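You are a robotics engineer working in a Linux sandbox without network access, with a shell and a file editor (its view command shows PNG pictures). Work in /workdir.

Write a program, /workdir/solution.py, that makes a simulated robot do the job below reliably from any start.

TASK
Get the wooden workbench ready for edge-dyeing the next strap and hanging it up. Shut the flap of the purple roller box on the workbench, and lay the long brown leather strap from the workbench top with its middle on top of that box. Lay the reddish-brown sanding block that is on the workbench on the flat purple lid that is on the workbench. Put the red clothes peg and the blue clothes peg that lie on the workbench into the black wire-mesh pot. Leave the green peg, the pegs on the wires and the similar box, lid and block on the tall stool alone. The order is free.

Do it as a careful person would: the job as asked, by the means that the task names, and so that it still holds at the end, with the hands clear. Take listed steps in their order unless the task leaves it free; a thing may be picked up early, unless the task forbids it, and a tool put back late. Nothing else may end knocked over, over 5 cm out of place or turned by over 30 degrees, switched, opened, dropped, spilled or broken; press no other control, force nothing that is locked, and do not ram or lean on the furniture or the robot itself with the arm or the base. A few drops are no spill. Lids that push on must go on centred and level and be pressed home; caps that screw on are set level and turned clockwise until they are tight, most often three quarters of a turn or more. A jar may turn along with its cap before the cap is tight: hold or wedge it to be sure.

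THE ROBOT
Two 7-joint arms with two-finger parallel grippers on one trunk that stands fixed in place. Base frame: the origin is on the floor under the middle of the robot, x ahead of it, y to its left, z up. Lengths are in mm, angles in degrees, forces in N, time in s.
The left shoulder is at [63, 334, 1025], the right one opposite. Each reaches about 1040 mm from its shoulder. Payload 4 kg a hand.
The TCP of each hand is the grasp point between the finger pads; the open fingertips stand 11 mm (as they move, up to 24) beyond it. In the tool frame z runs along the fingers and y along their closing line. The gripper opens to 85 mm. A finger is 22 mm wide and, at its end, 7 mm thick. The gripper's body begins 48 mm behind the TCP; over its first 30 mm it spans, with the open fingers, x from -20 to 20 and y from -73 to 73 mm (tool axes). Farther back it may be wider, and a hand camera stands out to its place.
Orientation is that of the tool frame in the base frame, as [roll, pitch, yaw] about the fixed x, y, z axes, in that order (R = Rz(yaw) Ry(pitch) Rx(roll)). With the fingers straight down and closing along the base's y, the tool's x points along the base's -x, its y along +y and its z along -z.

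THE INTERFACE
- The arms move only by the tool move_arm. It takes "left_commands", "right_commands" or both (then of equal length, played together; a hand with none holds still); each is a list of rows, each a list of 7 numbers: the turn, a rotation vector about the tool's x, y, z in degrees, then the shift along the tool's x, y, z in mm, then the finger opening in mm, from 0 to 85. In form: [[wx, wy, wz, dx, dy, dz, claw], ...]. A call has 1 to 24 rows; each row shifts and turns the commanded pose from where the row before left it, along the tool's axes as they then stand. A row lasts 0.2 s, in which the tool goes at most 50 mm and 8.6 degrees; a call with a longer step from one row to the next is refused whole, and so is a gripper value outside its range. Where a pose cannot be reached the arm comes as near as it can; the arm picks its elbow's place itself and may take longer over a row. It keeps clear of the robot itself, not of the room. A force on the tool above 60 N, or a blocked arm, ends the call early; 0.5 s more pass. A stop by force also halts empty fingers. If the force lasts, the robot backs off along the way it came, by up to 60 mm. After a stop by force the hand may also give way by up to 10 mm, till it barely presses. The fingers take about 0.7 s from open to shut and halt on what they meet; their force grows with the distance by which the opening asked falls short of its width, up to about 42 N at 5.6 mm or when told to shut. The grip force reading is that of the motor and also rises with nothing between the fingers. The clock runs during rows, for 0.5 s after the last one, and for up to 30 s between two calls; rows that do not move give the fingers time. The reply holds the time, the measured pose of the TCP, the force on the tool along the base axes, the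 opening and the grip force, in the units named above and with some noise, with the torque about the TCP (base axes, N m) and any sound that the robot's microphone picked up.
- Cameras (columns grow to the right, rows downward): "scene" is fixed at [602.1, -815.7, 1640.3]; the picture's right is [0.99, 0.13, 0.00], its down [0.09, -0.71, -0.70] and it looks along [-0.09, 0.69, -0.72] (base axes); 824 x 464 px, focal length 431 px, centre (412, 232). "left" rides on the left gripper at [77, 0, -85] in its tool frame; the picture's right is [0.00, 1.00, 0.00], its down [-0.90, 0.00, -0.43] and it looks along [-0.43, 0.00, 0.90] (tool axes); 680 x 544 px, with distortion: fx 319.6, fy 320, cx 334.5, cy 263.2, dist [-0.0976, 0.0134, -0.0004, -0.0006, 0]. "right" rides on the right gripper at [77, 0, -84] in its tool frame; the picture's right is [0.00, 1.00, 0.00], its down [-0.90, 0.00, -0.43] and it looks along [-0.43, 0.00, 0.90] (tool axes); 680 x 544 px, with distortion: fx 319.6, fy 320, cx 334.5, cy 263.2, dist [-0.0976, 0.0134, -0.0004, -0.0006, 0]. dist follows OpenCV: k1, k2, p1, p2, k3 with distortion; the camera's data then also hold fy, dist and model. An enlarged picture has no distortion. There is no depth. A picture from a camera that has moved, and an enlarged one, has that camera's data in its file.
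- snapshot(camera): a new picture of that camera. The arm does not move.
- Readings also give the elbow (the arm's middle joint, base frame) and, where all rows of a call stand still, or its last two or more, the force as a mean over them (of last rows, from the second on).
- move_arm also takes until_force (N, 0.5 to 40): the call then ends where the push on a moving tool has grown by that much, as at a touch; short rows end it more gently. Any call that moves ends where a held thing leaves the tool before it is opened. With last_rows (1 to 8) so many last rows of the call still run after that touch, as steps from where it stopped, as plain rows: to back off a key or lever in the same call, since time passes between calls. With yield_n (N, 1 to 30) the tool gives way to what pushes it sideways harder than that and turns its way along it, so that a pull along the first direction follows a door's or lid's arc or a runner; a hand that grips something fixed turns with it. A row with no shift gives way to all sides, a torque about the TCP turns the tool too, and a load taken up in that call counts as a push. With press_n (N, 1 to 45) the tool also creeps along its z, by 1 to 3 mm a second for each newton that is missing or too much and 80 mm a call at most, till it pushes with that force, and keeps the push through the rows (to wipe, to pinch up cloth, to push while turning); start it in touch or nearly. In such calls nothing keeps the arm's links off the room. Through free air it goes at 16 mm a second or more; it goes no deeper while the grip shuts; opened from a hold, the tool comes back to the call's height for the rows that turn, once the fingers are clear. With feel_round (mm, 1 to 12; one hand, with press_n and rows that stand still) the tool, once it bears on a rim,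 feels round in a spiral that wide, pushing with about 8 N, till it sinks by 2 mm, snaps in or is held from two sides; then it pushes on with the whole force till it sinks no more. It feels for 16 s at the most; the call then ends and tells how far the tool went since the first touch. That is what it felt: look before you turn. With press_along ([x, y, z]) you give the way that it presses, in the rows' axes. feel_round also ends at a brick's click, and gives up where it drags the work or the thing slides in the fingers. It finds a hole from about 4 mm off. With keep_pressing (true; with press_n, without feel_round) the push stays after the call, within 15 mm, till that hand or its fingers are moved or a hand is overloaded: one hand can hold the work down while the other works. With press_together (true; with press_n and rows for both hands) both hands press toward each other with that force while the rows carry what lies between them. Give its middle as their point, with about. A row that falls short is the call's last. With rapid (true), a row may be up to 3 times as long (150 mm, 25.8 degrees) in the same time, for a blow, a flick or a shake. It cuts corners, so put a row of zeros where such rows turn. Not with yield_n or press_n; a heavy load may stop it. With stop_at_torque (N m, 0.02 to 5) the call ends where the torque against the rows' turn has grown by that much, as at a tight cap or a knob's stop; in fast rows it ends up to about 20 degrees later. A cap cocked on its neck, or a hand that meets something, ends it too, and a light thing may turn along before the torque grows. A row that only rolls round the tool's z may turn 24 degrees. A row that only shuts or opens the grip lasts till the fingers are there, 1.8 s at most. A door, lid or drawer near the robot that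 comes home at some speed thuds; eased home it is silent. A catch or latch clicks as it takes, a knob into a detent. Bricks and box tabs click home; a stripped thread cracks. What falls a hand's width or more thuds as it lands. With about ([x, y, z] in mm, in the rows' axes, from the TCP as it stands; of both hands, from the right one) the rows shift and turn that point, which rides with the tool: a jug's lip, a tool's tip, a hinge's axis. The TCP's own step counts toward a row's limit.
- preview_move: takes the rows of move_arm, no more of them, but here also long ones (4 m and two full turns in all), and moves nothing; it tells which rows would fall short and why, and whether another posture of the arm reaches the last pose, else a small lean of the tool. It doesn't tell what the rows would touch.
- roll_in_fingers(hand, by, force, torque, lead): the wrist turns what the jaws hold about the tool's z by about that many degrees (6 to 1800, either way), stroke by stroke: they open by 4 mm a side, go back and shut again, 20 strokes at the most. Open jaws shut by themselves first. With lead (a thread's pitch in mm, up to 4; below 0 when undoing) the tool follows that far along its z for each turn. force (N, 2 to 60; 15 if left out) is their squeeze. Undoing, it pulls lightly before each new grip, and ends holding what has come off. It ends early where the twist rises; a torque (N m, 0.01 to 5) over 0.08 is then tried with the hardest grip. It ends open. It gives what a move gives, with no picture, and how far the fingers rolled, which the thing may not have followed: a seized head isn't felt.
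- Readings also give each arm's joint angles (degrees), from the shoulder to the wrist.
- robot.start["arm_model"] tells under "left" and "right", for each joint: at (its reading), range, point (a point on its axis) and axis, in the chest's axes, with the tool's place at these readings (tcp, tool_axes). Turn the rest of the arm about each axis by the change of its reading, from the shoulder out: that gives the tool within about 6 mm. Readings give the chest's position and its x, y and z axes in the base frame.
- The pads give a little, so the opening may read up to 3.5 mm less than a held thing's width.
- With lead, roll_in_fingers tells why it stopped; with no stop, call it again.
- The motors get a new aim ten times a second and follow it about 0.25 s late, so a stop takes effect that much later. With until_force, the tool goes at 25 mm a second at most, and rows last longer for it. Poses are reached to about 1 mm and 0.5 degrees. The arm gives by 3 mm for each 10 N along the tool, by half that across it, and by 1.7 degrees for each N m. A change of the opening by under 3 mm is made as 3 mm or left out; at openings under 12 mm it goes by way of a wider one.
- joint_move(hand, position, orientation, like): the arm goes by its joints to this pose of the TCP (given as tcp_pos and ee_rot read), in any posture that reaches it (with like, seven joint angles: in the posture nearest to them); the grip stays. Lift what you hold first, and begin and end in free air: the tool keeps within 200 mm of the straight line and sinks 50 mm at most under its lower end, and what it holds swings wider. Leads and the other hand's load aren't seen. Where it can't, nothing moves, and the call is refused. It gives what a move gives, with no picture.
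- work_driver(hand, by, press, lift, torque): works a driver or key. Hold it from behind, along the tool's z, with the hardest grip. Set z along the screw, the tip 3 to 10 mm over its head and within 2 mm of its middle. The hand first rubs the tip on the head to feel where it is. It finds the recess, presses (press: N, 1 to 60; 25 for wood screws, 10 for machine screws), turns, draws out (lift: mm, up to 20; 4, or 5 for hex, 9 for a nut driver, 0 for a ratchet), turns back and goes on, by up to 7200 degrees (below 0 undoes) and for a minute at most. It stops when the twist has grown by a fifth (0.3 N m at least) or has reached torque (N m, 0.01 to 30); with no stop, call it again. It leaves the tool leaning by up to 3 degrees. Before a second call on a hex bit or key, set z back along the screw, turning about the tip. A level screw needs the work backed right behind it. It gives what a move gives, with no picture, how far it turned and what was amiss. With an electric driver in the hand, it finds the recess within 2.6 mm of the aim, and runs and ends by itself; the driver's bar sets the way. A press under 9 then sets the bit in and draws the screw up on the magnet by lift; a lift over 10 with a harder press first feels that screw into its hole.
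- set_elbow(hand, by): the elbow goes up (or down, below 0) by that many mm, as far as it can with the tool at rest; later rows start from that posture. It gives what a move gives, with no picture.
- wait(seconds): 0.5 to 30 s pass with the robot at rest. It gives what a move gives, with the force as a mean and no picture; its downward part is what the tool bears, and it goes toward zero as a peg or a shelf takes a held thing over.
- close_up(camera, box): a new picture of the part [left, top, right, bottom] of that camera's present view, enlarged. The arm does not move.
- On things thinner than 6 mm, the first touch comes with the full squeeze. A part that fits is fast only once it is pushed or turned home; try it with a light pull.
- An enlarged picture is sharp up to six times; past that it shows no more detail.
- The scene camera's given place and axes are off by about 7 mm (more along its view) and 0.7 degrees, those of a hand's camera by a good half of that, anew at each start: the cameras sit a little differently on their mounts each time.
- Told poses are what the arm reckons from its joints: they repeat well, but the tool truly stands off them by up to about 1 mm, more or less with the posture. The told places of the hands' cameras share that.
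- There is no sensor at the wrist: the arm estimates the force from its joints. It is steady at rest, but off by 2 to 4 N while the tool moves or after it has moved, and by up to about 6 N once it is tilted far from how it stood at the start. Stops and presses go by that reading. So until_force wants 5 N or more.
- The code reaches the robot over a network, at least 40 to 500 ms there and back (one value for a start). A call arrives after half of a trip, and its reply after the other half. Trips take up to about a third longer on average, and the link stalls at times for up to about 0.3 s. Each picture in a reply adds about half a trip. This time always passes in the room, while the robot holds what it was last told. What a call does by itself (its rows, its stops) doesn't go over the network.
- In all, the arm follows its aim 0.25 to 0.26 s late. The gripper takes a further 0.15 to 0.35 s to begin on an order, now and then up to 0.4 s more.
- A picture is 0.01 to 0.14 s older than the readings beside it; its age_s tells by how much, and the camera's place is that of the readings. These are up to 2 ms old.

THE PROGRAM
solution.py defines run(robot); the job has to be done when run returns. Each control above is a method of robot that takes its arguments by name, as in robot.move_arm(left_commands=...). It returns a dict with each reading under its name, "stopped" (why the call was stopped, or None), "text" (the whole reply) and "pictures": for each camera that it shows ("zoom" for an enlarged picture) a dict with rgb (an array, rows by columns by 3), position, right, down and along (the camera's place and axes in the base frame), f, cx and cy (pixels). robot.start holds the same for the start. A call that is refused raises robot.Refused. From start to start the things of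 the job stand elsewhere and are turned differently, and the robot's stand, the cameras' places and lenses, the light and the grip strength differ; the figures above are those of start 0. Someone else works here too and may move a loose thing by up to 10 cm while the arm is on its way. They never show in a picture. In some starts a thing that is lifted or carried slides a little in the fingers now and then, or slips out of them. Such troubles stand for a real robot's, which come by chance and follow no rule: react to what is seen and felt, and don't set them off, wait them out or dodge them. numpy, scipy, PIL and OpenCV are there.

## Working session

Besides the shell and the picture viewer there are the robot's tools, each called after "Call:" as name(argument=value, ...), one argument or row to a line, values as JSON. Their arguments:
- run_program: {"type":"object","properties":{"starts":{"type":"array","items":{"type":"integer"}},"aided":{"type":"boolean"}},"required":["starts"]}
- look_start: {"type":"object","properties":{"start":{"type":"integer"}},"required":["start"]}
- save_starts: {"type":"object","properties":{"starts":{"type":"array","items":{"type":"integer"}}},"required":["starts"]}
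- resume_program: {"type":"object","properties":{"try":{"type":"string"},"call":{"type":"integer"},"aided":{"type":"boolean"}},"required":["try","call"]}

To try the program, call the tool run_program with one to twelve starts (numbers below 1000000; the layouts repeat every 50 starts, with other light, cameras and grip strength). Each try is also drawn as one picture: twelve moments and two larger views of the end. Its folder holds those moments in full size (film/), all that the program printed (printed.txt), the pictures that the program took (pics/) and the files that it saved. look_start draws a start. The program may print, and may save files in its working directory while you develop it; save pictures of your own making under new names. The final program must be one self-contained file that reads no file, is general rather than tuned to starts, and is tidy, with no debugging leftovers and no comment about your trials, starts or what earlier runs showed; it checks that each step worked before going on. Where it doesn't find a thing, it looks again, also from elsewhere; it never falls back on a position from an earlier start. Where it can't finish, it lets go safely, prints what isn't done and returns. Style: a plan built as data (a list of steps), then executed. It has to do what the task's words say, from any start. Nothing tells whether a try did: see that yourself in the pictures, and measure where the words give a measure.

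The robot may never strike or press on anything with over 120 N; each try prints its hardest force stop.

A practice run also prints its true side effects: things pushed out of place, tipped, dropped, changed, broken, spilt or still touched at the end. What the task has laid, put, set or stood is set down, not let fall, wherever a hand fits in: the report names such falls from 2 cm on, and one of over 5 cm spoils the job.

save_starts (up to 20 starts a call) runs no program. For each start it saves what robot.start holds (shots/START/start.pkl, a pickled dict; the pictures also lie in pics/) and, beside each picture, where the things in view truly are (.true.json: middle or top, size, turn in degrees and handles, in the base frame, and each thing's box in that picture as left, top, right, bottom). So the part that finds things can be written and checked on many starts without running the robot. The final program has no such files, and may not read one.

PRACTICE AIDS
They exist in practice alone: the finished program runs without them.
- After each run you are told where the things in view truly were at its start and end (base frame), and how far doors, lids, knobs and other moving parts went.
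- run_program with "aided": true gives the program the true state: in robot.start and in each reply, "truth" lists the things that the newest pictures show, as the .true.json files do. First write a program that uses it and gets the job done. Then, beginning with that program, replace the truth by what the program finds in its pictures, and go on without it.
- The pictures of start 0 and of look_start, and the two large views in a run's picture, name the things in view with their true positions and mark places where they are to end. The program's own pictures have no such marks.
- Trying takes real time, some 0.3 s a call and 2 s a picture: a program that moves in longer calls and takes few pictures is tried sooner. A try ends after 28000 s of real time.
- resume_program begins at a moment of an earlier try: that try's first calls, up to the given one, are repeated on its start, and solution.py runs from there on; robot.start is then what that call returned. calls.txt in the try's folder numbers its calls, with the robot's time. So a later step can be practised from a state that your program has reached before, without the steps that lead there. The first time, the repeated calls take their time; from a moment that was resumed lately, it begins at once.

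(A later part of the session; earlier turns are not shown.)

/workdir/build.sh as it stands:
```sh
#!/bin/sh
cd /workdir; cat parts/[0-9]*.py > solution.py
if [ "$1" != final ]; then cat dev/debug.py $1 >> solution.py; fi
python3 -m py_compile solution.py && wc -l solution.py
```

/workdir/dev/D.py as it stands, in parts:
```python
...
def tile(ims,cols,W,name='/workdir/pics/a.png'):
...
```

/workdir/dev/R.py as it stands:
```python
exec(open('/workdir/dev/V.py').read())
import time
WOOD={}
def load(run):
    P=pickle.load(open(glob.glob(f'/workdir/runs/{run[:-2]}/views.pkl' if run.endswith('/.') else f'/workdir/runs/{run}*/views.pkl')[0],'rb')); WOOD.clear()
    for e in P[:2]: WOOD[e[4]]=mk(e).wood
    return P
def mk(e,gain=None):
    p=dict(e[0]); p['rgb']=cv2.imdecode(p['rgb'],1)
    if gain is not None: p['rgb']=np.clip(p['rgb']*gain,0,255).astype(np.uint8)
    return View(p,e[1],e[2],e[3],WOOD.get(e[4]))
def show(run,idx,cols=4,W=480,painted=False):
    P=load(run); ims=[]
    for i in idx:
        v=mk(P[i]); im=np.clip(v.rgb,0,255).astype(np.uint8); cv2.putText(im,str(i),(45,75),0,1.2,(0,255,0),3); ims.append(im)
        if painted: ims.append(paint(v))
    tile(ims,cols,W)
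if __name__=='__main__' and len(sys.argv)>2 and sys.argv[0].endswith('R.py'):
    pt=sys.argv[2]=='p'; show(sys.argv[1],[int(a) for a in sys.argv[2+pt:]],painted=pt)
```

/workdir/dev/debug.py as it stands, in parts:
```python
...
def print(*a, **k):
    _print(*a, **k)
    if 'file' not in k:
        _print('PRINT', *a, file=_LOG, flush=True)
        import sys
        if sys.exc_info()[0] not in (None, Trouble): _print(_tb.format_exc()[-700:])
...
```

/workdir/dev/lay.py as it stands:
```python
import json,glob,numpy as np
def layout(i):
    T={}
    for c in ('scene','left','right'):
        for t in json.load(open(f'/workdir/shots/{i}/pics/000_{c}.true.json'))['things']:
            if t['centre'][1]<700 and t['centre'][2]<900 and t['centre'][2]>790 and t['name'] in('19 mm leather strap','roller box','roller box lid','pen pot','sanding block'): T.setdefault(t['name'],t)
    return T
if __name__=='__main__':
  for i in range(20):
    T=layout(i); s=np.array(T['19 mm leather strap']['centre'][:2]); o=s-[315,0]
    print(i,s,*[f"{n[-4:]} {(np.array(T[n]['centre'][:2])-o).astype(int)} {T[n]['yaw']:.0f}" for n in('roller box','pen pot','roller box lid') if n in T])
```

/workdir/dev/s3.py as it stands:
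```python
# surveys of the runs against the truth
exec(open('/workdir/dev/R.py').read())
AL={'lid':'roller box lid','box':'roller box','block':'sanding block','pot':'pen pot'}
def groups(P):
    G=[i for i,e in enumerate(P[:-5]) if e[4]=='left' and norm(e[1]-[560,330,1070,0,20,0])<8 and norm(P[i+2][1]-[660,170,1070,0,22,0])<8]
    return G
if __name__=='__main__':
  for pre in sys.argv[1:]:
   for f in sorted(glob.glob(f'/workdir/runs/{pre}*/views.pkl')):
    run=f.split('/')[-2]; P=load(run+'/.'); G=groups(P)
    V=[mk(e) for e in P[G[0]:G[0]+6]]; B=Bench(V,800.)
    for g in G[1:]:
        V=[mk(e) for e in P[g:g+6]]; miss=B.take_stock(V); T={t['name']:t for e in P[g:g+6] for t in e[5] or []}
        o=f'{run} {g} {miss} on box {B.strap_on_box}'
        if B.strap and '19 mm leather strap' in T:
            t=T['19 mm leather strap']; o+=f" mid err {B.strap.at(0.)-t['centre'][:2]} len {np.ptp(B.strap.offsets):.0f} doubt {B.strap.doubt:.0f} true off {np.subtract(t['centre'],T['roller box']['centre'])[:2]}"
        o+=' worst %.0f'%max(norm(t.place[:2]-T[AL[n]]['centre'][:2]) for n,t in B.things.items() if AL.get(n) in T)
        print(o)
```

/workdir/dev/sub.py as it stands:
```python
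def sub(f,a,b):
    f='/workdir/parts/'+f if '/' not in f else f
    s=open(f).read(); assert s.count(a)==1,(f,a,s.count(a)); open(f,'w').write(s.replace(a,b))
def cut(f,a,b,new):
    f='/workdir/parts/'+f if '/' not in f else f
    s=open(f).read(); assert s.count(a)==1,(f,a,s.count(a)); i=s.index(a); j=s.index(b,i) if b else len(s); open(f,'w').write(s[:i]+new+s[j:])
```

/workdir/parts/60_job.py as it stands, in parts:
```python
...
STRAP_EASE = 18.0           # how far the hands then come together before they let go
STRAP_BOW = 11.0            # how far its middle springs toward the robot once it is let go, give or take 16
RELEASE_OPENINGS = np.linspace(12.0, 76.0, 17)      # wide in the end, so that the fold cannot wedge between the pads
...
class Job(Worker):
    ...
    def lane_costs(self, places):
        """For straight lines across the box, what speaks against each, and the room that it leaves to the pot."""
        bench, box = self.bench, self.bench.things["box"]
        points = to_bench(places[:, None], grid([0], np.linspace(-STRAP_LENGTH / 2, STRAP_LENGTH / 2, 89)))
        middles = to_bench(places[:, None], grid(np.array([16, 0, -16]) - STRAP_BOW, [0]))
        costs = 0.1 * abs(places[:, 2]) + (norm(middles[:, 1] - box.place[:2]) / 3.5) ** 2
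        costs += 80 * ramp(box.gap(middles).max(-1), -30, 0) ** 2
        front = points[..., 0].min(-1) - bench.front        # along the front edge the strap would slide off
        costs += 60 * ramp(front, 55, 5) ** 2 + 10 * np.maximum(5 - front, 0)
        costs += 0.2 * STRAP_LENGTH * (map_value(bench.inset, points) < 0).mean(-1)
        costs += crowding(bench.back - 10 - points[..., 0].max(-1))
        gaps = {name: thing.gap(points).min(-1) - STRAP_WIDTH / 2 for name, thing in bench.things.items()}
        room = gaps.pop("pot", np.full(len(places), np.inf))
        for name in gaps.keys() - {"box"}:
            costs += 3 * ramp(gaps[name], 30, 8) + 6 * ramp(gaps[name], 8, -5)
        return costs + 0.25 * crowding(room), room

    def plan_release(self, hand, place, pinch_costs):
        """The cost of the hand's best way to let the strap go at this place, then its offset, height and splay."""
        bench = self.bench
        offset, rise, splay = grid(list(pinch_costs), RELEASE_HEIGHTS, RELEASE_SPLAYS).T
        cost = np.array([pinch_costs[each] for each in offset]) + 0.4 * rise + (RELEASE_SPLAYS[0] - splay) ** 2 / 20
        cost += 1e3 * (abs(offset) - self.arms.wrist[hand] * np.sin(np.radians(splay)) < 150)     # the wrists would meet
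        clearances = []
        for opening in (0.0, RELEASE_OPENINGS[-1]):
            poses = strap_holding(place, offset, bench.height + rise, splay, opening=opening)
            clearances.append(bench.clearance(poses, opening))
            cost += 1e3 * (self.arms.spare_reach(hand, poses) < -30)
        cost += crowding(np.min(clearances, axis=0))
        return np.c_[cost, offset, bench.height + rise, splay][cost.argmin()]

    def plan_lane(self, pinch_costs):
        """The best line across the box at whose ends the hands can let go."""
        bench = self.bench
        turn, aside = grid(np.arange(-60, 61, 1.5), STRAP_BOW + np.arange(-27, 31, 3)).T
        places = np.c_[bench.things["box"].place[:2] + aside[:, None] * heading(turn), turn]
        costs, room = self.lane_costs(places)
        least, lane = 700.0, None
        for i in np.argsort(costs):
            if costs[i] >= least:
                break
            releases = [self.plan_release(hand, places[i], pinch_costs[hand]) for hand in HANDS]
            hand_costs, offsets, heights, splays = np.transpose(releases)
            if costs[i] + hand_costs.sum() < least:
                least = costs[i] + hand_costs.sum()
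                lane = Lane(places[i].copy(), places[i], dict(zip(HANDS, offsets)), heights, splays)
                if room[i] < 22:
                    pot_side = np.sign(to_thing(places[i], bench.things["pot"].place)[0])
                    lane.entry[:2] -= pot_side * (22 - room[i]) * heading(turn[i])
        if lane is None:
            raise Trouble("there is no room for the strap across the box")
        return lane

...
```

Call:
run_program(
  starts=[170,171,172,177,178,155,159,167,168,153],
  aided=true,
)

```text
start 170: the program ran to its end; ended at 381 s after 168 calls; force stops 0; side effects: none; picture: runs/034_start170/film.png
truly, at the start (base frame, mm): sanding block middle [671.0, 193.0, 808.0], turned -25.0 degrees; roller box lid middle [647.0, 23.0, 810.0], turned -177.0 degrees; clothes peg middle [790.0, -229.0, 806.0], turned -43.0 degrees; pen pot middle [683.0, -361.0, 849.0], turned -53.0 degrees; clothes peg middle [790.0, -349.0, 806.0], turned -44.0 degrees; roller box flap middle [702.0, -149.0, 858.0], turned to 115.0 degrees (shut 0.0, open 115.0); 19 mm leather strap middle [886.0, 35.0, 801.0], its own corners [[870.0, -121.0, 801.0], [904.0, -405.0, 801.0], [904.0, 475.0, 801.0], [885.0, 475.0, 801.0]], 100% lying open; roller box middle [645.0, -119.0, 816.0], turned 159.0 degrees; dye roller middle [623.0, -112.0, 821.0], turned to -0.0 degrees (shut 0.0, open 360.0)
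truly, at the end (base frame, mm): sanding block middle [650.0, 23.0, 828.0], turned -147.0 degrees; roller box lid middle [647.0, 23.0, 810.0], turned -177.0 degrees; clothes peg middle [675.0, -370.0, 818.0], turned 28.0 degrees; pen pot middle [683.0, -361.0, 849.0], turned -54.0 degrees; clothes peg middle [688.0, -356.0, 810.0], turned 147.0 degrees; roller box flap middle [665.0, -135.0, 831.0], turned to -0.0 degrees (shut 0.0, open 115.0); 19 mm leather strap middle [652.0, -119.0, 815.0], its own corners [[619.0, -266.0, 802.0], [610.0, -552.0, 801.0], [716.0, 309.0, 801.0], [697.0, 311.0, 801.0]], 100% lying open; roller box middle [646.0, -119.0, 816.0], turned 159.0 degrees; peg jaw middle [674.0, -374.0, 821.0], turned to -0.0 degrees (shut 0.0, open 27.0); peg jaw middle [694.0, -355.0, 810.0], turned to -0.0 degrees (shut 0.0, open 27.0)
truly, parts that move: roller box flap turns from 0 (shut) to 115 (open) degrees: 115 at the start, -0 to 115 on the way, -0 at the end; dye roller turns from 0 (shut) to 360 (open) degrees: -0 at the start, -0 to 0.1 on the way, 0.1 at the end; peg jaw turns from 0 (shut) to 27 (open) degrees: -0 at the start, -0 to -0 on the way, -0 at the end; peg jaw turns from 0 (shut) to 27 (open) degrees: -0 at the start, -0 to -0 on the way, -0 at the end; peg jaw turns from 0 (shut) to 27 (open) degrees: -0 at the start, -0 to -0 on the way, -0 at the end; desk fan vanes turns from 0 (shut) to 180 (open) degrees: 0 at the start, 0 to 0 on the way, 0 at the end; peg jaw turns from 0 (shut) to 27 (open) degrees: -0 at the start, -0 to -0 on the way, -0 at the end; peg jaw turns from 0 (shut) to 27 (open) degrees: -0 at the start, -0 to -0 on the way, -0 at the end
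all steps are done

start 171: the program ran to its end; ended at 364 s after 166 calls; force stops 0; side effects: none; picture: runs/034_start171/film.png
truly, at the start (base frame, mm): sanding block middle [679.0, 559.0, 808.0], turned -10.0 degrees; roller box lid middle [622.0, 421.0, 810.0], turned 61.0 degrees; clothes peg middle [740.0, -129.0, 806.0], turned -43.0 degrees; pen pot middle [611.0, -151.0, 849.0], turned -169.0 degrees; clothes peg middle [740.0, -249.0, 806.0], turned -44.0 degrees; roller box flap middle [559.0, 22.0, 858.0], turned to 115.0 degrees (shut 0.0, open 115.0); 19 mm leather strap middle [836.0, 135.0, 801.0], its own corners [[820.0, -21.0, 801.0], [854.0, -305.0, 801.0], [854.0, 575.0, 801.0], [835.0, 575.0, 801.0]], 100% lying open; roller box middle [602.0, 71.0, 816.0], turned 55.0 degrees; dye roller middle [614.0, 90.0, 821.0], turned to -0.0 degrees (shut 0.0, open 360.0); peg jaw middle [745.0, -130.0, 806.0], turned to -0.0 degrees (shut 0.0, open 27.0); peg jaw middle [745.0, -250.0, 806.0], turned to -0.0 degrees (shut 0.0, open 27.0)
truly, at the end (base frame, mm): sanding block middle [621.0, 422.0, 828.0], turned 62.0 degrees; roller box lid middle [622.0, 421.0, 810.0], turned 61.0 degrees; clothes peg middle [624.0, -150.0, 820.0], turned -169.0 degrees; pen pot middle [611.0, -151.0, 849.0], turned -169.0 degrees; clothes peg middle [607.0, -155.0, 810.0], turned -170.0 degrees; roller box flap middle [582.0, 55.0, 831.0], turned to -0.0 degrees (shut 0.0, open 115.0); 19 mm leather strap middle [626.0, 71.0, 810.0], its own corners [[647.0, -77.0, 801.0], [724.0, -352.0, 801.0], [536.0, 493.0, 802.0], [518.0, 488.0, 801.0]], 100% lying open; roller box middle [602.0, 71.0, 816.0], turned 55.0 degrees
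truly, parts that move: roller box flap turns from 0 (shut) to 115 (open) degrees: 115 at the start, -0 to 115 on the way, -0 at the end; dye roller turns from 0 (shut) to 360 (open) degrees: -0 at the start, -23.3 to -0 on the way, -23.3 at the end; peg jaw turns from 0 (shut) to 27 (open) degrees: -0 at the start, -0 to -0 on the way, -0 at the end; peg jaw turns from 0 (shut) to 27 (open) degrees: -0 at the start, -0 to -0 on the way, -0 at the end; peg jaw turns from 0 (shut) to 27 (open) degrees: -0 at the start, -0 to -0 on the way, -0 at the end; desk fan vanes turns from 0 (shut) to 180 (open) degrees: 0 at the start, 0 to 0 on the way, 0 at the end; desk fan speed dial turns from 0 (shut) to 120 (open) degrees: 0 at the start, 0 to 0 on the way, 0 at the end; peg jaw turns from 0 (shut) to 27 (open) degrees: -0 at the start, -0 to -0 on the way, -0 at the end
all steps are done

start 172: the program ran to its end; ended at 330 s after 175 calls; force stops 0; side effects: none; picture: runs/034_start172/film.png
truly, at the start (base frame, mm): sanding block middle [693.0, 489.0, 808.0], turned 60.0 degrees; roller box lid middle [695.0, 78.0, 810.0], turned -150.0 degrees; clothes peg middle [740.0, -179.0, 806.0], turned -44.0 degrees; pen pot middle [640.0, -315.0, 849.0], turned 157.0 degrees; clothes peg middle [740.0, -299.0, 806.0], turned -45.0 degrees; roller box flap middle [582.0, -131.0, 858.0], turned to 115.0 degrees (shut 0.0, open 115.0); 19 mm leather strap middle [836.0, 85.0, 801.0], its own corners [[820.0, -71.0, 801.0], [854.0, -355.0, 801.0], [854.0, 525.0, 801.0], [835.0, 525.0, 801.0]], 100% lying open; roller box middle [597.0, -68.0, 816.0], turned 83.0 degrees; dye roller middle [599.0, -45.0, 821.0], turned to -0.0 degrees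 (shut 0.0, open 360.0)
truly, at the end (base frame, mm): sanding block middle [697.0, 80.0, 828.0], turned 30.0 degrees; roller box lid middle [695.0, 78.0, 810.0], turned -150.0 degrees; clothes peg middle [628.0, -319.0, 820.0], turned 11.0 degrees; pen pot middle [640.0, -315.0, 849.0], turned 157.0 degrees; clothes peg middle [648.0, -308.0, 810.0], turned 13.0 degrees; roller box flap middle [587.0, -91.0, 831.0], turned to -0.0 degrees (shut 0.0, open 115.0); 19 mm leather strap middle [604.0, -80.0, 811.0], its own corners [[575.0, -229.0, 801.0], [574.0, -514.0, 801.0], [663.0, 353.0, 801.0], [644.0, 354.0, 801.0]], 100% lying open; roller box middle [597.0, -68.0, 816.0], turned 83.0 degrees; peg jaw middle [628.0, -323.0, 823.0], turned to -0.0 degrees (shut 0.0, open 27.0); peg jaw middle [653.0, -306.0, 810.0], turned to -0.0 degrees (shut 0.0, open 27.0)
truly, parts that move: roller box flap turns from 0 (shut) to 115 (open) degrees: 115 at the start, -0 to 115 on the way, -0 at the end; dye roller turns from 0 (shut) to 360 (open) degrees: -0 at the start, -0.2 to 1.2 on the way, 1.1 at the end; peg jaw turns from 0 (shut) to 27 (open) degrees: -0 at the start, -0 to -0 on the way, -0 at the end; peg jaw turns from 0 (shut) to 27 (open) degrees: -0 at the start, -0 to -0 on the way, -0 at the end; desk fan vanes turns from 0 (shut) to 180 (open) degrees: 0 at the start, 0 to 0 on the way, 0 at the end; desk fan speed dial turns from 0 (shut) to 120 (open) degrees: 0 at the start, 0 to 0 on the way, 0 at the end; peg jaw turns from 0 (shut) to 27 (open) degrees: -0 at the start, -0 to -0 on the way, -0 at the end; peg jaw turns from 0 (shut) to 27 (open) degrees: -0 at the start, -0 to -0 on the way, -0 at the end
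all steps are done

start 177: the program ran to its end; ended at 364 s after 169 calls; force stops 0; side effects: none; picture: runs/034_start177/film.png
truly, at the start (base frame, mm): sanding block middle [689.0, 143.0, 808.0], turned 162.0 degrees; roller box lid middle [607.0, 336.0, 810.0], turned 122.0 degrees; clothes peg middle [690.0, -129.0, 806.0], turned -44.0 degrees; pen pot middle [510.0, -120.0, 849.0], turned -132.0 degrees; clothes peg middle [690.0, -249.0, 806.0], turned -44.0 degrees; roller box flap middle [572.0, 65.0, 858.0], turned to 115.0 degrees (shut 0.0, open 115.0); 19 mm leather strap middle [786.0, 135.0, 801.0], its own corners [[770.0, -21.0, 801.0], [804.0, -305.0, 801.0], [804.0, 575.0, 801.0], [785.0, 575.0, 801.0]], 100% lying open; roller box middle [522.0, 24.0, 816.0], turned -134.0 degrees; dye roller middle [507.0, 7.0, 821.0], turned to -0.0 degrees (shut 0.0, open 360.0)
truly, at the end (base frame, mm): sanding block middle [608.0, 338.0, 828.0], turned 122.0 degrees; roller box lid middle [607.0, 336.0, 810.0], turned 122.0 degrees; clothes peg middle [506.0, -124.0, 823.0], turned 19.0 degrees; pen pot middle [510.0, -120.0, 849.0], turned -132.0 degrees; clothes peg middle [509.0, -123.0, 810.0], turned 25.0 degrees; roller box flap middle [545.0, 35.0, 831.0], turned to -0.0 degrees (shut 0.0, open 115.0); 19 mm leather strap middle [545.0, 30.0, 809.0], its own corners [[551.0, -121.0, 804.0], [604.0, -401.0, 801.0], [503.0, 463.0, 801.0], [484.0, 460.0, 801.0]], 100% lying open; roller box middle [523.0, 23.0, 816.0], turned -134.0 degrees
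truly, parts that move: roller box flap turns from 0 (shut) to 115 (open) degrees: 115 at the start, -0 to 115 on the way, -0 at the end; dye roller turns from 0 (shut) to 360 (open) degrees: -0 at the start, -0 to 0.1 on the way, 0.1 at the end; peg jaw turns from 0 (shut) to 27 (open) degrees: -0 at the start, -0 to -0 on the way, -0 at the end; peg jaw turns from 0 (shut) to 27 (open) degrees: -0 at the start, -0 to -0 on the way, -0 at the end; peg jaw turns from 0 (shut) to 27 (open) degrees: -0 at the start, -0 to -0 on the way, -0 at the end; buckle prong turns from 0 (shut) to 170 (open) degrees: -0 at the start, -0 to -0 on the way, -0 at the end; desk fan speed dial turns from 0 (shut) to 120 (open) degrees: 0 at the start, 0 to 0 on the way, 0 at the end; peg jaw turns from 0 (shut) to 27 (open) degrees: -0 at the start, -0 to -0 on the way, -0 at the end
all steps are done

start 178: the program ran to its end; ended at 347 s after 169 calls; force stops 0; side effects: none; picture: runs/034_start178/film.png
truly, at the start (base frame, mm): sanding block middle [644.0, 258.0, 808.0], turned -7.0 degrees; roller box lid middle [705.0, 77.0, 810.0], turned -77.0 degrees; clothes peg middle [790.0, -229.0, 806.0], turned -44.0 degrees; pen pot middle [706.0, -278.0, 849.0], turned 176.0 degrees; clothes peg middle [790.0, -349.0, 806.0], turned -45.0 degrees; roller box flap middle [730.0, -128.0, 858.0], turned to 115.0 degrees (shut 0.0, open 115.0); 19 mm leather strap middle [886.0, 35.0, 801.0], its own corners [[870.0, -121.0, 801.0], [904.0, -405.0, 801.0], [904.0, 475.0, 801.0], [885.0, 475.0, 801.0]], 100% lying open; roller box middle [665.0, -126.0, 816.0], turned -175.0 degrees
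truly, at the end (base frame, mm): sanding block middle [707.0, 75.0, 828.0], turned -78.0 degrees; roller box lid middle [705.0, 77.0, 810.0], turned -77.0 degrees; clothes peg middle [699.0, -285.0, 822.0], turned 19.0 degrees; pen pot middle [707.0, -279.0, 849.0], turned 176.0 degrees; clothes peg middle [708.0, -276.0, 810.0], turned 20.0 degrees; roller box flap middle [695.0, -131.0, 831.0], turned to -0.0 degrees (shut 0.0, open 115.0); 19 mm leather strap middle [670.0, -130.0, 817.0], its own corners [[639.0, -279.0, 801.0], [626.0, -564.0, 801.0], [737.0, 297.0, 801.0], [718.0, 299.0, 801.0]], 100% lying open; roller box middle [670.0, -125.0, 816.0], turned -175.0 degrees
truly, parts that move: roller box flap turns from 0 (shut) to 115 (open) degrees: 115 at the start, -0 to 115 on the way, -0 at the end; dye roller turns from 0 (shut) to 360 (open) degrees: -0 at the start, -17.5 to 0.5 on the way, -16.9 at the end; peg jaw turns from 0 (shut) to 27 (open) degrees: -0 at the start, -0 to -0 on the way, -0 at the end; peg jaw turns from 0 (shut) to 27 (open) degrees: -0 at the start, -0 to -0 on the way, -0 at the end; peg jaw turns from 0 (shut) to 27 (open) degrees: -0 at the start, -0 to -0 on the way, -0 at the end; peg jaw turns from 0 (shut) to 27 (open) degrees: -0 at the start, -0 to -0 on the way, -0 at the end; peg jaw turns from 0 (shut) to 27 (open) degrees: -0 at the start, -0 to -0 on the way, -0 at the end; peg jaw turns from 0 (shut) to 27 (open) degrees: -0 at the start, -0 to -0 on the way, -0 at the end
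all steps are done

start 155: the program ran to its end; ended at 325 s after 162 calls; force stops 0; side effects: none; picture: runs/034_start155/film.png
truly, at the start (base frame, mm): sanding block middle [521.0, 353.0, 808.0], turned -96.0 degrees; roller box lid middle [595.0, 154.0, 810.0], turned 164.0 degrees; clothes peg middle [690.0, -179.0, 806.0], turned -43.0 degrees; pen pot middle [532.0, -224.0, 849.0], turned -82.0 degrees; clothes peg middle [690.0, -299.0, 806.0], turned -44.0 degrees; roller box flap middle [587.0, -130.0, 858.0], turned to 115.0 degrees (shut 0.0, open 115.0); 19 mm leather strap middle [786.0, 85.0, 801.0], its own corners [[770.0, -71.0, 801.0], [804.0, -355.0, 801.0], [804.0, 525.0, 801.0], [785.0, 525.0, 801.0]], 100% lying open; roller box middle [542.0, -83.0, 816.0], turned 141.0 degrees; dye roller middle [524.0, -69.0, 821.0], turned to -0.0 degrees (shut 0.0, open 360.0); peg jaw middle [695.0, -180.0, 806.0], turned to -0.0 degrees (shut 0.0, open 27.0); peg jaw middle [695.0, -300.0, 806.0], turned to -0.0 degrees (shut 0.0, open 27.0)
truly, at the end (base frame, mm): sanding block middle [594.0, 157.0, 828.0], turned 163.0 degrees; roller box lid middle [595.0, 154.0, 810.0], turned 163.0 degrees; clothes peg middle [532.0, -227.0, 823.0], turned 37.0 degrees; pen pot middle [532.0, -224.0, 849.0], turned -82.0 degrees; clothes peg middle [532.0, -224.0, 810.0], turned 57.0 degrees; roller box flap middle [556.0, -104.0, 831.0], turned to -0.0 degrees (shut 0.0, open 115.0); 19 mm leather strap middle [563.0, -69.0, 813.0], its own corners [[573.0, -217.0, 805.0], [639.0, -495.0, 801.0], [526.0, 356.0, 801.0], [507.0, 354.0, 801.0]], 100% lying open; roller box middle [542.0, -83.0, 816.0], turned 141.0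 degrees; peg jaw middle [538.0, -228.0, 823.0], turned to -0.0 degrees (shut 0.0, open 27.0); peg jaw middle [538.0, -224.0, 810.0], turned to -0.0 degrees (shut 0.0, open 27.0)
truly, parts that move: roller box flap turns from 0 (shut) to 115 (open) degrees: 115 at the start, -0 to 115 on the way, -0 at the end; dye roller turns from 0 (shut) to 360 (open) degrees: -0 at the start, -0 to 1.2 on the way, 1.2 at the end; peg jaw turns from 0 (shut) to 27 (open) degrees: -0 at the start, -0 to -0 on the way, -0 at the end; peg jaw turns from 0 (shut) to 27 (open) degrees: -0 at the start, -0 to -0 on the way, -0 at the end; desk fan vanes turns from 0 (shut) to 180 (open) degrees: 0 at the start, 0 to 0 on the way, 0 at the end; peg jaw turns from 0 (shut) to 27 (open) degrees: -0 at the start, -0 to -0 on the way, -0 at the end; buckle prong turns from 0 (shut) to 170 (open) degrees: -0 at the start, -0 to -0 on the way, -0 at the end; desk fan speed dial turns from 0 (shut) to 120 (open) degrees: 0 at the start, 0 to 0 on the way, 0 at the end
all steps are done

start 159: the program ran to its end; ended at 371 s after 175 calls; force stops 0; side effects: none; picture: runs/034_start159/film.png
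truly, at the start (base frame, mm): sanding block middle [821.0, 167.0, 808.0], turned 69.0 degrees; roller box lid middle [640.0, 248.0, 810.0], turned 94.0 degrees; clothes peg middle [790.0, -179.0, 806.0], turned -43.0 degrees; pen pot middle [699.0, -178.0, 849.0], turned -90.0 degrees; clothes peg middle [790.0, -299.0, 806.0], turned -44.0 degrees; roller box flap middle [642.0, -122.0, 858.0], turned to 115.0 degrees (shut 0.0, open 115.0); 19 mm leather strap middle [886.0, 85.0, 801.0], its own corners [[870.0, -71.0, 801.0], [904.0, -355.0, 801.0], [904.0, 525.0, 801.0], [885.0, 525.0, 801.0]], 100% lying open; roller box middle [640.0, -57.0, 816.0], turned 98.0 degrees
truly, at the end (base frame, mm): sanding block middle [641.0, 248.0, 828.0], turned 95.0 degrees; roller box lid middle [640.0, 248.0, 810.0], turned 94.0 degrees; clothes peg middle [675.0, -248.0, 817.0], turned 23.0 degrees; pen pot middle [684.0, -243.0, 849.0], turned -90.0 degrees; clothes peg middle [693.0, -245.0, 810.0], turned 28.0 degrees; roller box flap middle [637.0, -81.0, 831.0], turned to -0.0 degrees (shut 0.0, open 115.0); 19 mm leather strap middle [648.0, -64.0, 812.0], its own corners [[614.0, -211.0, 802.0], [606.0, -496.0, 801.0], [716.0, 361.0, 801.0], [697.0, 363.0, 801.0]], 100% lying open; roller box middle [641.0, -56.0, 816.0], turned 98.0 degrees
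truly, parts that move: roller box flap turns from 0 (shut) to 115 (open) degrees: 115 at the start, -0 to 115 on the way, -0 at the end; peg jaw turns from 0 (shut) to 27 (open) degrees: -0 at the start, -0 to -0 on the way, -0 at the end; peg jaw turns from 0 (shut) to 27 (open) degrees: -0 at the start, -0 to -0 on the way, -0 at the end; dye roller turns from 0 (shut) to 360 (open) degrees: -0 at the start, -8.1 to 3.5 on the way, 3.5 at the end; peg jaw turns from 0 (shut) to 27 (open) degrees: -0 at the start, -0 to -0 on the way, -0 at the end; peg jaw turns from 0 (shut) to 27 (open) degrees: -0 at the start, -0 to -0 on the way, -0 at the end; peg jaw turns from 0 (shut) to 27 (open) degrees: -0 at the start, -0 to -0 on the way, -0 at the end; peg jaw turns from 0 (shut) to 27 (open) degrees: -0 at the start, -0 to -0 on the way, -0 at the end
all steps are done

start 167: the program ran to its end; ended at 344 s after 168 calls; force stops 0; side effects: none; picture: runs/034_start167/film.png
truly, at the start (base frame, mm): sanding block middle [676.0, 315.0, 808.0], turned 37.0 degrees; roller box lid middle [648.0, 56.0, 810.0], turned 78.0 degrees; clothes peg middle [790.0, -179.0, 806.0], turned -43.0 degrees; pen pot middle [651.0, -326.0, 849.0], turned 28.0 degrees; clothes peg middle [790.0, -299.0, 806.0], turned -45.0 degrees; roller box flap middle [647.0, -221.0, 858.0], turned to 115.0 degrees (shut 0.0, open 115.0); 19 mm leather strap middle [886.0, 85.0, 801.0], its own corners [[870.0, -71.0, 801.0], [904.0, -355.0, 801.0], [904.0, 525.0, 801.0], [885.0, 525.0, 801.0]], 100% lying open; roller box middle [657.0, -157.0, 816.0], turned 88.0 degrees; 19 mm dyed strap middle [467.0, 1020.0, 933.0], its own corners [[460.0, 1014.0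, 541.0], [475.0, 1026.0, 541.0], [476.0, 1019.0, 1326.0], [457.0, 1019.0, 1326.0]], 2% lying open
truly, at the end (base frame, mm): sanding block middle [645.0, 58.0, 828.0], turned 78.0 degrees; roller box lid middle [648.0, 56.0, 810.0], turned 78.0 degrees; clothes peg middle [660.0, -331.0, 820.0], turned 13.0 degrees; pen pot middle [651.0, -326.0, 849.0], turned 28.0 degrees; clothes peg middle [641.0, -331.0, 810.0], turned 143.0 degrees; roller box flap middle [649.0, -181.0, 831.0], turned to -0.0 degrees (shut 0.0, open 115.0); 19 mm leather strap middle [684.0, -159.0, 818.0], its own corners [[694.0, -310.0, 802.0], [763.0, -587.0, 801.0], [627.0, 270.0, 801.0], [608.0, 266.0, 801.0]], 100% lying open; roller box middle [657.0, -157.0, 816.0], turned 88.0 degrees; peg jaw middle [655.0, -332.0, 822.0], turned to -0.0 degrees (shut 0.0, open 27.0); peg jaw middle [647.0, -332.0, 810.0], turned to -0.0 degrees (shut 0.0, open 27.0)
truly, parts that move: roller box flap turns from 0 (shut) to 115 (open) degrees: 115 at the start, -0 to 115 on the way, -0 at the end; dye roller turns from 0 (shut) to 360 (open) degrees: -0 at the start, -0.2 to 11.3 on the way, 4.4 at the end; peg jaw turns from 0 (shut) to 27 (open) degrees: -0 at the start, -0 to -0 on the way, -0 at the end; peg jaw turns from 0 (shut) to 27 (open) degrees: -0 at the start, -0 to -0 on the way, -0 at the end; peg jaw turns from 0 (shut) to 27 (open) degrees: -0 at the start, -0 to -0 on the way, -0 at the end; desk fan vanes turns from 0 (shut) to 180 (open) degrees: 0 at the start, 0 to 0 on the way, 0 at the end; desk fan speed dial turns from 0 (shut) to 120 (open) degrees: 0 at the start, 0 to 0 on the way, 0 at the end; peg jaw turns from 0 (shut) to 27 (open) degrees: -0 at the start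, -0 to -0 on the way, -0 at the end
all steps are done

start 168: the program ran to its end; ended at 377 s after 176 calls; force stops 0; side effects: none; picture: runs/034_start168/film.png
truly, at the start (base frame, mm): sanding block middle [682.0, 511.0, 808.0], turned 131.0 degrees; roller box lid middle [537.0, 429.0, 810.0], turned 12.0 degrees; clothes peg middle [690.0, -129.0, 806.0], turned -44.0 degrees; pen pot middle [557.0, -405.0, 849.0], turned 19.0 degrees; clothes peg middle [690.0, -249.0, 806.0], turned -45.0 degrees; roller box flap middle [634.0, 75.0, 858.0], turned to 115.0 degrees (shut 0.0, open 115.0); 19 mm leather strap middle [786.0, 135.0, 801.0], its own corners [[770.0, -21.0, 801.0], [804.0, -305.0, 801.0], [804.0, 575.0, 801.0], [785.0, 575.0, 801.0]], 100% lying open; roller box middle [569.0, 73.0, 816.0], turned -171.0 degrees; dye roller middle [546.0, 69.0, 821.0], turned to -0.0 degrees (shut 0.0, open 360.0)
truly, at the end (base frame, mm): sanding block middle [539.0, 429.0, 828.0], turned 73.0 degrees; roller box lid middle [537.0, 429.0, 810.0], turned 12.0 degrees; clothes peg middle [565.0, -405.0, 823.0], turned -167.0 degrees; pen pot middle [557.0, -405.0, 849.0], turned 19.0 degrees; clothes peg middle [556.0, -408.0, 810.0], turned -154.0 degrees; roller box flap middle [595.0, 69.0, 831.0], turned to -0.0 degrees (shut 0.0, open 115.0); 19 mm leather strap middle [582.0, 82.0, 808.0], its own corners [[542.0, -64.0, 803.0], [523.0, -349.0, 801.0], [672.0, 507.0, 801.0], [654.0, 510.0, 801.0]], 100% lying open; roller box middle [570.0, 73.0, 816.0], turned -172.0 degrees; peg jaw middle [570.0, -406.0, 821.0], turned to -0.0 degrees (shut 0.0, open 27.0); peg jaw middle [561.0, -409.0, 810.0], turned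 to -0.0 degrees (shut 0.0, open 27.0)
truly, parts that move: roller box flap turns from 0 (shut) to 115 (open) degrees: 115 at the start, -0 to 115 on the way, -0 at the end; dye roller turns from 0 (shut) to 360 (open) degrees: -0 at the start, -0 to 0.4 on the way, 0.4 at the end; peg jaw turns from 0 (shut) to 27 (open) degrees: -0 at the start, -0 to -0 on the way, -0 at the end; peg jaw turns from 0 (shut) to 27 (open) degrees: -0 at the start, -0 to -0 on the way, -0 at the end; buckle prong turns from 0 (shut) to 170 (open) degrees: -0 at the start, -0 to -0 on the way, -0 at the end; peg jaw turns from 0 (shut) to 27 (open) degrees: -0 at the start, -0 to -0 on the way, -0 at the end; peg jaw turns from 0 (shut) to 27 (open) degrees: -0 at the start, -0 to -0 on the way, -0 at the end; peg jaw turns from 0 (shut) to 27 (open) degrees: -0 at the start, -0 to -0 on the way, -0 at the end
all steps are done

start 153: the program ran to its end; ended at 357 s after 168 calls; force stops 0; side effects: none; picture: runs/034_start153/film.png
truly, at the start (base frame, mm): sanding block middle [525.0, 492.0, 808.0], turned -54.0 degrees; roller box lid middle [543.0, 324.0, 810.0], turned -11.0 degrees; clothes peg middle [690.0, -129.0, 806.0], turned -44.0 degrees; pen pot middle [513.0, -308.0, 849.0], turned 51.0 degrees; clothes peg middle [690.0, -249.0, 806.0], turned -44.0 degrees; roller box flap middle [551.0, 82.0, 858.0], turned to 115.0 degrees (shut 0.0, open 115.0); 19 mm leather strap middle [786.0, 135.0, 801.0], its own corners [[770.0, -21.0, 801.0], [804.0, -305.0, 801.0], [804.0, 575.0, 801.0], [785.0, 575.0, 801.0]], 100% lying open; roller box middle [555.0, 17.0, 816.0], turned -79.0 degrees; dye roller middle [560.0, -5.0, 821.0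], turned to -0.0 degrees (shut 0.0, open 360.0)
truly, at the end (base frame, mm): sanding block middle [542.0, 326.0, 828.0], turned -71.0 degrees; roller box lid middle [543.0, 324.0, 810.0], turned -11.0 degrees; clothes peg middle [513.0, -309.0, 823.0], turned -139.0 degrees; pen pot middle [513.0, -308.0, 849.0], turned 51.0 degrees; clothes peg middle [511.0, -308.0, 810.0], turned -128.0 degrees; roller box flap middle [559.0, 41.0, 831.0], turned to -0.0 degrees (shut 0.0, open 115.0); 19 mm leather strap middle [577.0, 19.0, 815.0], its own corners [[562.0, -129.0, 803.0], [600.0, -413.0, 801.0], [588.0, 444.0, 801.0], [569.0, 443.0, 801.0]], 100% lying open; roller box middle [556.0, 16.0, 816.0], turned -79.0 degrees; peg jaw middle [518.0, -310.0, 823.0], turned to -0.0 degrees (shut 0.0, open 27.0); peg jaw middle [517.0, -309.0, 810.0], turned to -0.0 degrees (shut 0.0, open 27.0)
truly, parts that move: roller box flap turns from 0 (shut) to 115 (open) degrees: 115 at the start, -0 to 115 on the way, -0 at the end; dye roller turns from 0 (shut) to 360 (open) degrees: -0 at the start, -0.5 to 4.3 on the way, 4.3 at the end; peg jaw turns from 0 (shut) to 27 (open) degrees: -0 at the start, -0 to -0 on the way, -0 at the end; peg jaw turns from 0 (shut) to 27 (open) degrees: -0 at the start, -0 to -0 on the way, -0 at the end; desk fan vanes turns from 0 (shut) to 180 (open) degrees: 0 at the start, 0 to 0 on the way, 0 at the end; buckle prong turns from 0 (shut) to 170 (open) degrees: -0 at the start, -0 to -0 on the way, -0 at the end; peg jaw turns from 0 (shut) to 27 (open) degrees: -0 at the start, -0 to -0 on the way, -0 at the end; desk fan speed dial turns from 0 (shut) to 120 (open) degrees: 0 at the start, 0 to 0 on the way, 0 at the end
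all steps are done
```

```bash
cd /workdir; python3 dev/m1.py 034; grep -h "^choose" runs/034_start159/log.txt | head -0; grep -E "^(locate pot|==== STEP)" runs/034_start159/log.txt | cut -c1-70 | head -8
```

```text
034_start153 turn   1.5 plan  22 got [13.  -1.1] gap  -33 spring R   2   -6 M  -9    5 L  14 front   89 pot   22 plan   22
034_start155 turn   7.5 plan  29 got [22.8 10.4] gap  -22 spring R   8   -2 M  -6  -25 L   2 front   39 pot    0 plan    6
034_start159 turn  -7.5 plan  13 got [  6.9 -14.6] gap  -40 spring R   1   -5 M  -6    2 L   5 front   25 pot    9 plan    3
034_start167 turn   9.0 plan  26 got [ 24.6 -15.7] gap  -19 spring R   4   -1 M  -1    7 L   7 front   48 pot    5 plan    7
034_start168 turn -10.5 plan  16 got [3.1 2.7] gap  -44 spring R   5   -5 M -13   -5 L  -0 front   40 pot   23 plan   17
034_start170 turn  -7.5 plan   8 got [ 3.1 -0.3] gap  -46 spring R   3   -3 M  -5    4 L  -1 front   26 pot   11 plan    9
034_start171 turn  12.0 plan  26 got [31.7  2.6] gap  -26 spring R  -2   -2 M   6   -0 L  -8 front    4 pot    9 plan   12
034_start172 turn  -6.0 plan  14 got [ 8.1 -7.4] gap  -38 spring R   2   -4 M  -6   -0 L   3 front   42 pot    6 plan    3
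034_start177 turn   6.0 plan  29 got [28.   4.7] gap  -31 spring R  -0   -3 M  -1   -5 L  -8 front   22 pot    0 plan    5
034_start178 turn  -7.5 plan   4 got [-0.1 -6.5] gap  -40 spring R   1   -3 M  -4    3 L   1 front   42 pot    5 plan    1
locate pot [ 702.  -178.5    0. ] floor 800 q0.57
==== STEP shut the flap of the roller box
==== STEP put the red peg into the pot
locate pot [ 685.5 -240.5    0. ] floor 800 q0.57
==== STEP put the blue peg into the pot
==== STEP lay the sanding block on the lid
==== STEP lay the strap across the roller box
locate pot [ 686.  -242.5    0. ] floor 800 q0.51
```

```bash
cd /workdir && cat dev/D.py | head -30; ls runs/034_start171 runs/034_start171/film
```

```text
import pickle,glob,numpy as np,cv2,sys
sys.path.insert(0,'/workdir')
def sets():
    return {int(p.split('start')[1].split('/')[0]):pickle.load(open(p,'rb')) for p in sorted(glob.glob('/workdir/runs/00[89]_start*/data.pkl'))}
def tile(ims,cols,W,name='/workdir/pics/a.png'):
    ims=[cv2.resize(i,(W,int(i.shape[0]*W/i.shape[1])),interpolation=cv2.INTER_AREA) for i in ims]
    ims=[np.dstack([i]*3) if i.ndim==2 else i for i in ims]
    rows=[]
    for k in range(0,len(ims),cols):
        r=ims[k:k+cols]; H=max(i.shape[0] for i in r)
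        rows.append(np.hstack([cv2.copyMakeBorder(i,0,H-i.shape[0],0,0,0) for i in r]+[np.zeros((H,W,3),np.uint8)]*(cols-len(r))))
    cv2.imwrite(name,np.vstack(rows)[:,:,::-1])
runs/034_start171:
calls.txt
film
film.png
log.txt
pics
printed.txt
solution.py
views.pkl

runs/034_start171/film:
00_0s.png
01_21s.png
02_52s.png
03_74s.png
04_92s.png
05_120s.png
06_154s.png
07_182s.png
08_216s.png
09_253s.png
10_318s.png
11_364s.png
```

```bash
cd /workdir && cat > dev/e.py <<'EOF'
exec(open('/workdir/dev/s3.py').read().split("if __name__")[0])
from D import tile
ims=[]
for pre in sys.argv[1:]:
  for f in sorted(glob.glob(f'/workdir/runs/{pre}*/film.png')):
    im=cv2.imread(f)[:,:,::-1]; H,W=im.shape[:2]; print(im.shape); ims.append(im)
tile(ims,1,1500)
EOF
python3 dev/e.py 034_start171
```

```text
(1000, 1280, 3)
```

View /workdir/pics/a.png

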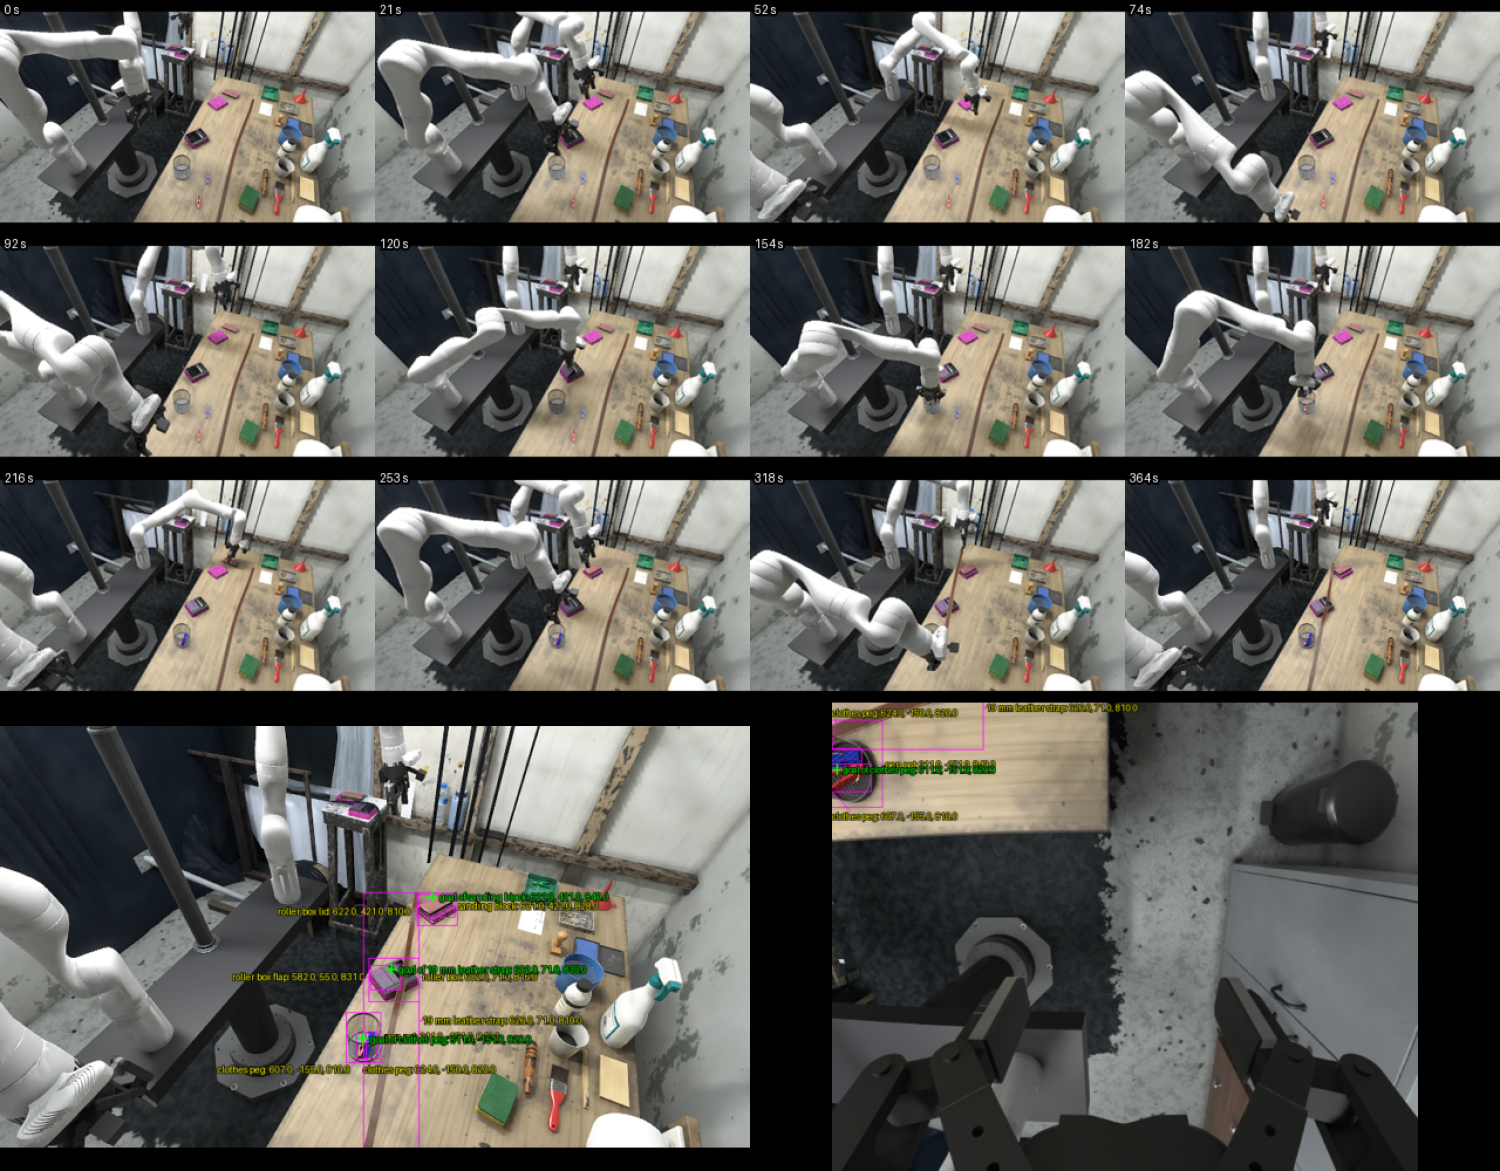

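```bash
cd /workdir && python3 - <<'EOF'
exec(open('/workdir/dev/sub.py').read())
F='60_job.py'
sub(F,'STRAP_BOW = 11.0            # how far its middle springs toward the robot once it is let go, give or take 16','STRAP_BOW = 5.0             # how far its middle springs toward the robot once it is let go, give or take 12')
sub(F,'np.array([16, 0, -16]) - STRAP_BOW','np.array([12, 0, -12]) - STRAP_BOW')
sub(F,'STRAP_BOW + np.arange(-27, 31, 3)','STRAP_BOW + np.arange(-30, 34, 3)')
sub(F,'''< 150)     # the wrists would meet''','''< 150)    # the wrists would meet''')
EOF
./build.sh final; awk 'length>120{print FILENAME": "FNR": "length}' solution.py; python3 -m pyflakes solution.py 2>&1 | head; python3 - <<'EOF'
import ast,re
s=open('/workdir/solution.py').read(); t=ast.parse(s)
names=set()
for n in ast.walk(t):
    if isinstance(n,(ast.FunctionDef,ast.ClassDef)): names.add(n.name)
    if isinstance(n,ast.Name) and isinstance(n.ctx,ast.Store): names.add(n.id)
    if isinstance(n,ast.Attribute) and isinstance(n.ctx,ast.Store): names.add(n.attr)
print([n for n in names if len(re.findall(r'\b'+n+r'\b',s))<2])
for f in ast.walk(t):
    if isinstance(f,ast.FunctionDef):
        st={n.id for n in ast.walk(f) if isinstance(n,ast.Name) and isinstance(n.ctx,ast.Store)}|{a.arg for a in f.args.args}
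        ld={n.id for n in ast.walk(f) if isinstance(n,ast.Name) and isinstance(n.ctx,ast.Load)}
        if st-ld-{'_','self'}: print(f.name,st-ld-{'_','self'})
EOF
python3 dev/l1.py | awk '{print $1,$3,$5,$7,$11,$15}' | paste - - - - -
```

```text
1567 solution.py
python3.13: No module named pyflakes
[]
0 -3 -1 94 25 9	1 2 11 138 16 8	2 4 -4 59 12 37	3 6 8 46 32 21	4 -3 5 122 35 1
5 8 26 39 3 85	6 0 5 54 19 1	7 0 5 79 45 0	8 0 5 241 47 0	9 -6 11 34 9 38
10 0 5 204 88 0	11 -12 2 41 25 24	12 6 8 52 20 20	13 -12 14 36 42 34	14 -3 5 48 29 1
15 0 5 76 110 0	16 -9 5 96 31 19	17 10 20 25 5 83	18 -10 11 29 20 22	19 0 5 231 142 0
70 -4 -1 38 6 37	71 12 20 9 6 94	72 -4 -1 40 12 21	73 10 2 58 77 26	74 0 2 83 27 1
75 12 11 37 37 30	76 16 11 42 33 9	77 8 26 19 5 82	78 -6 -1 47 6 32	79 -14 2 131 32 2
```

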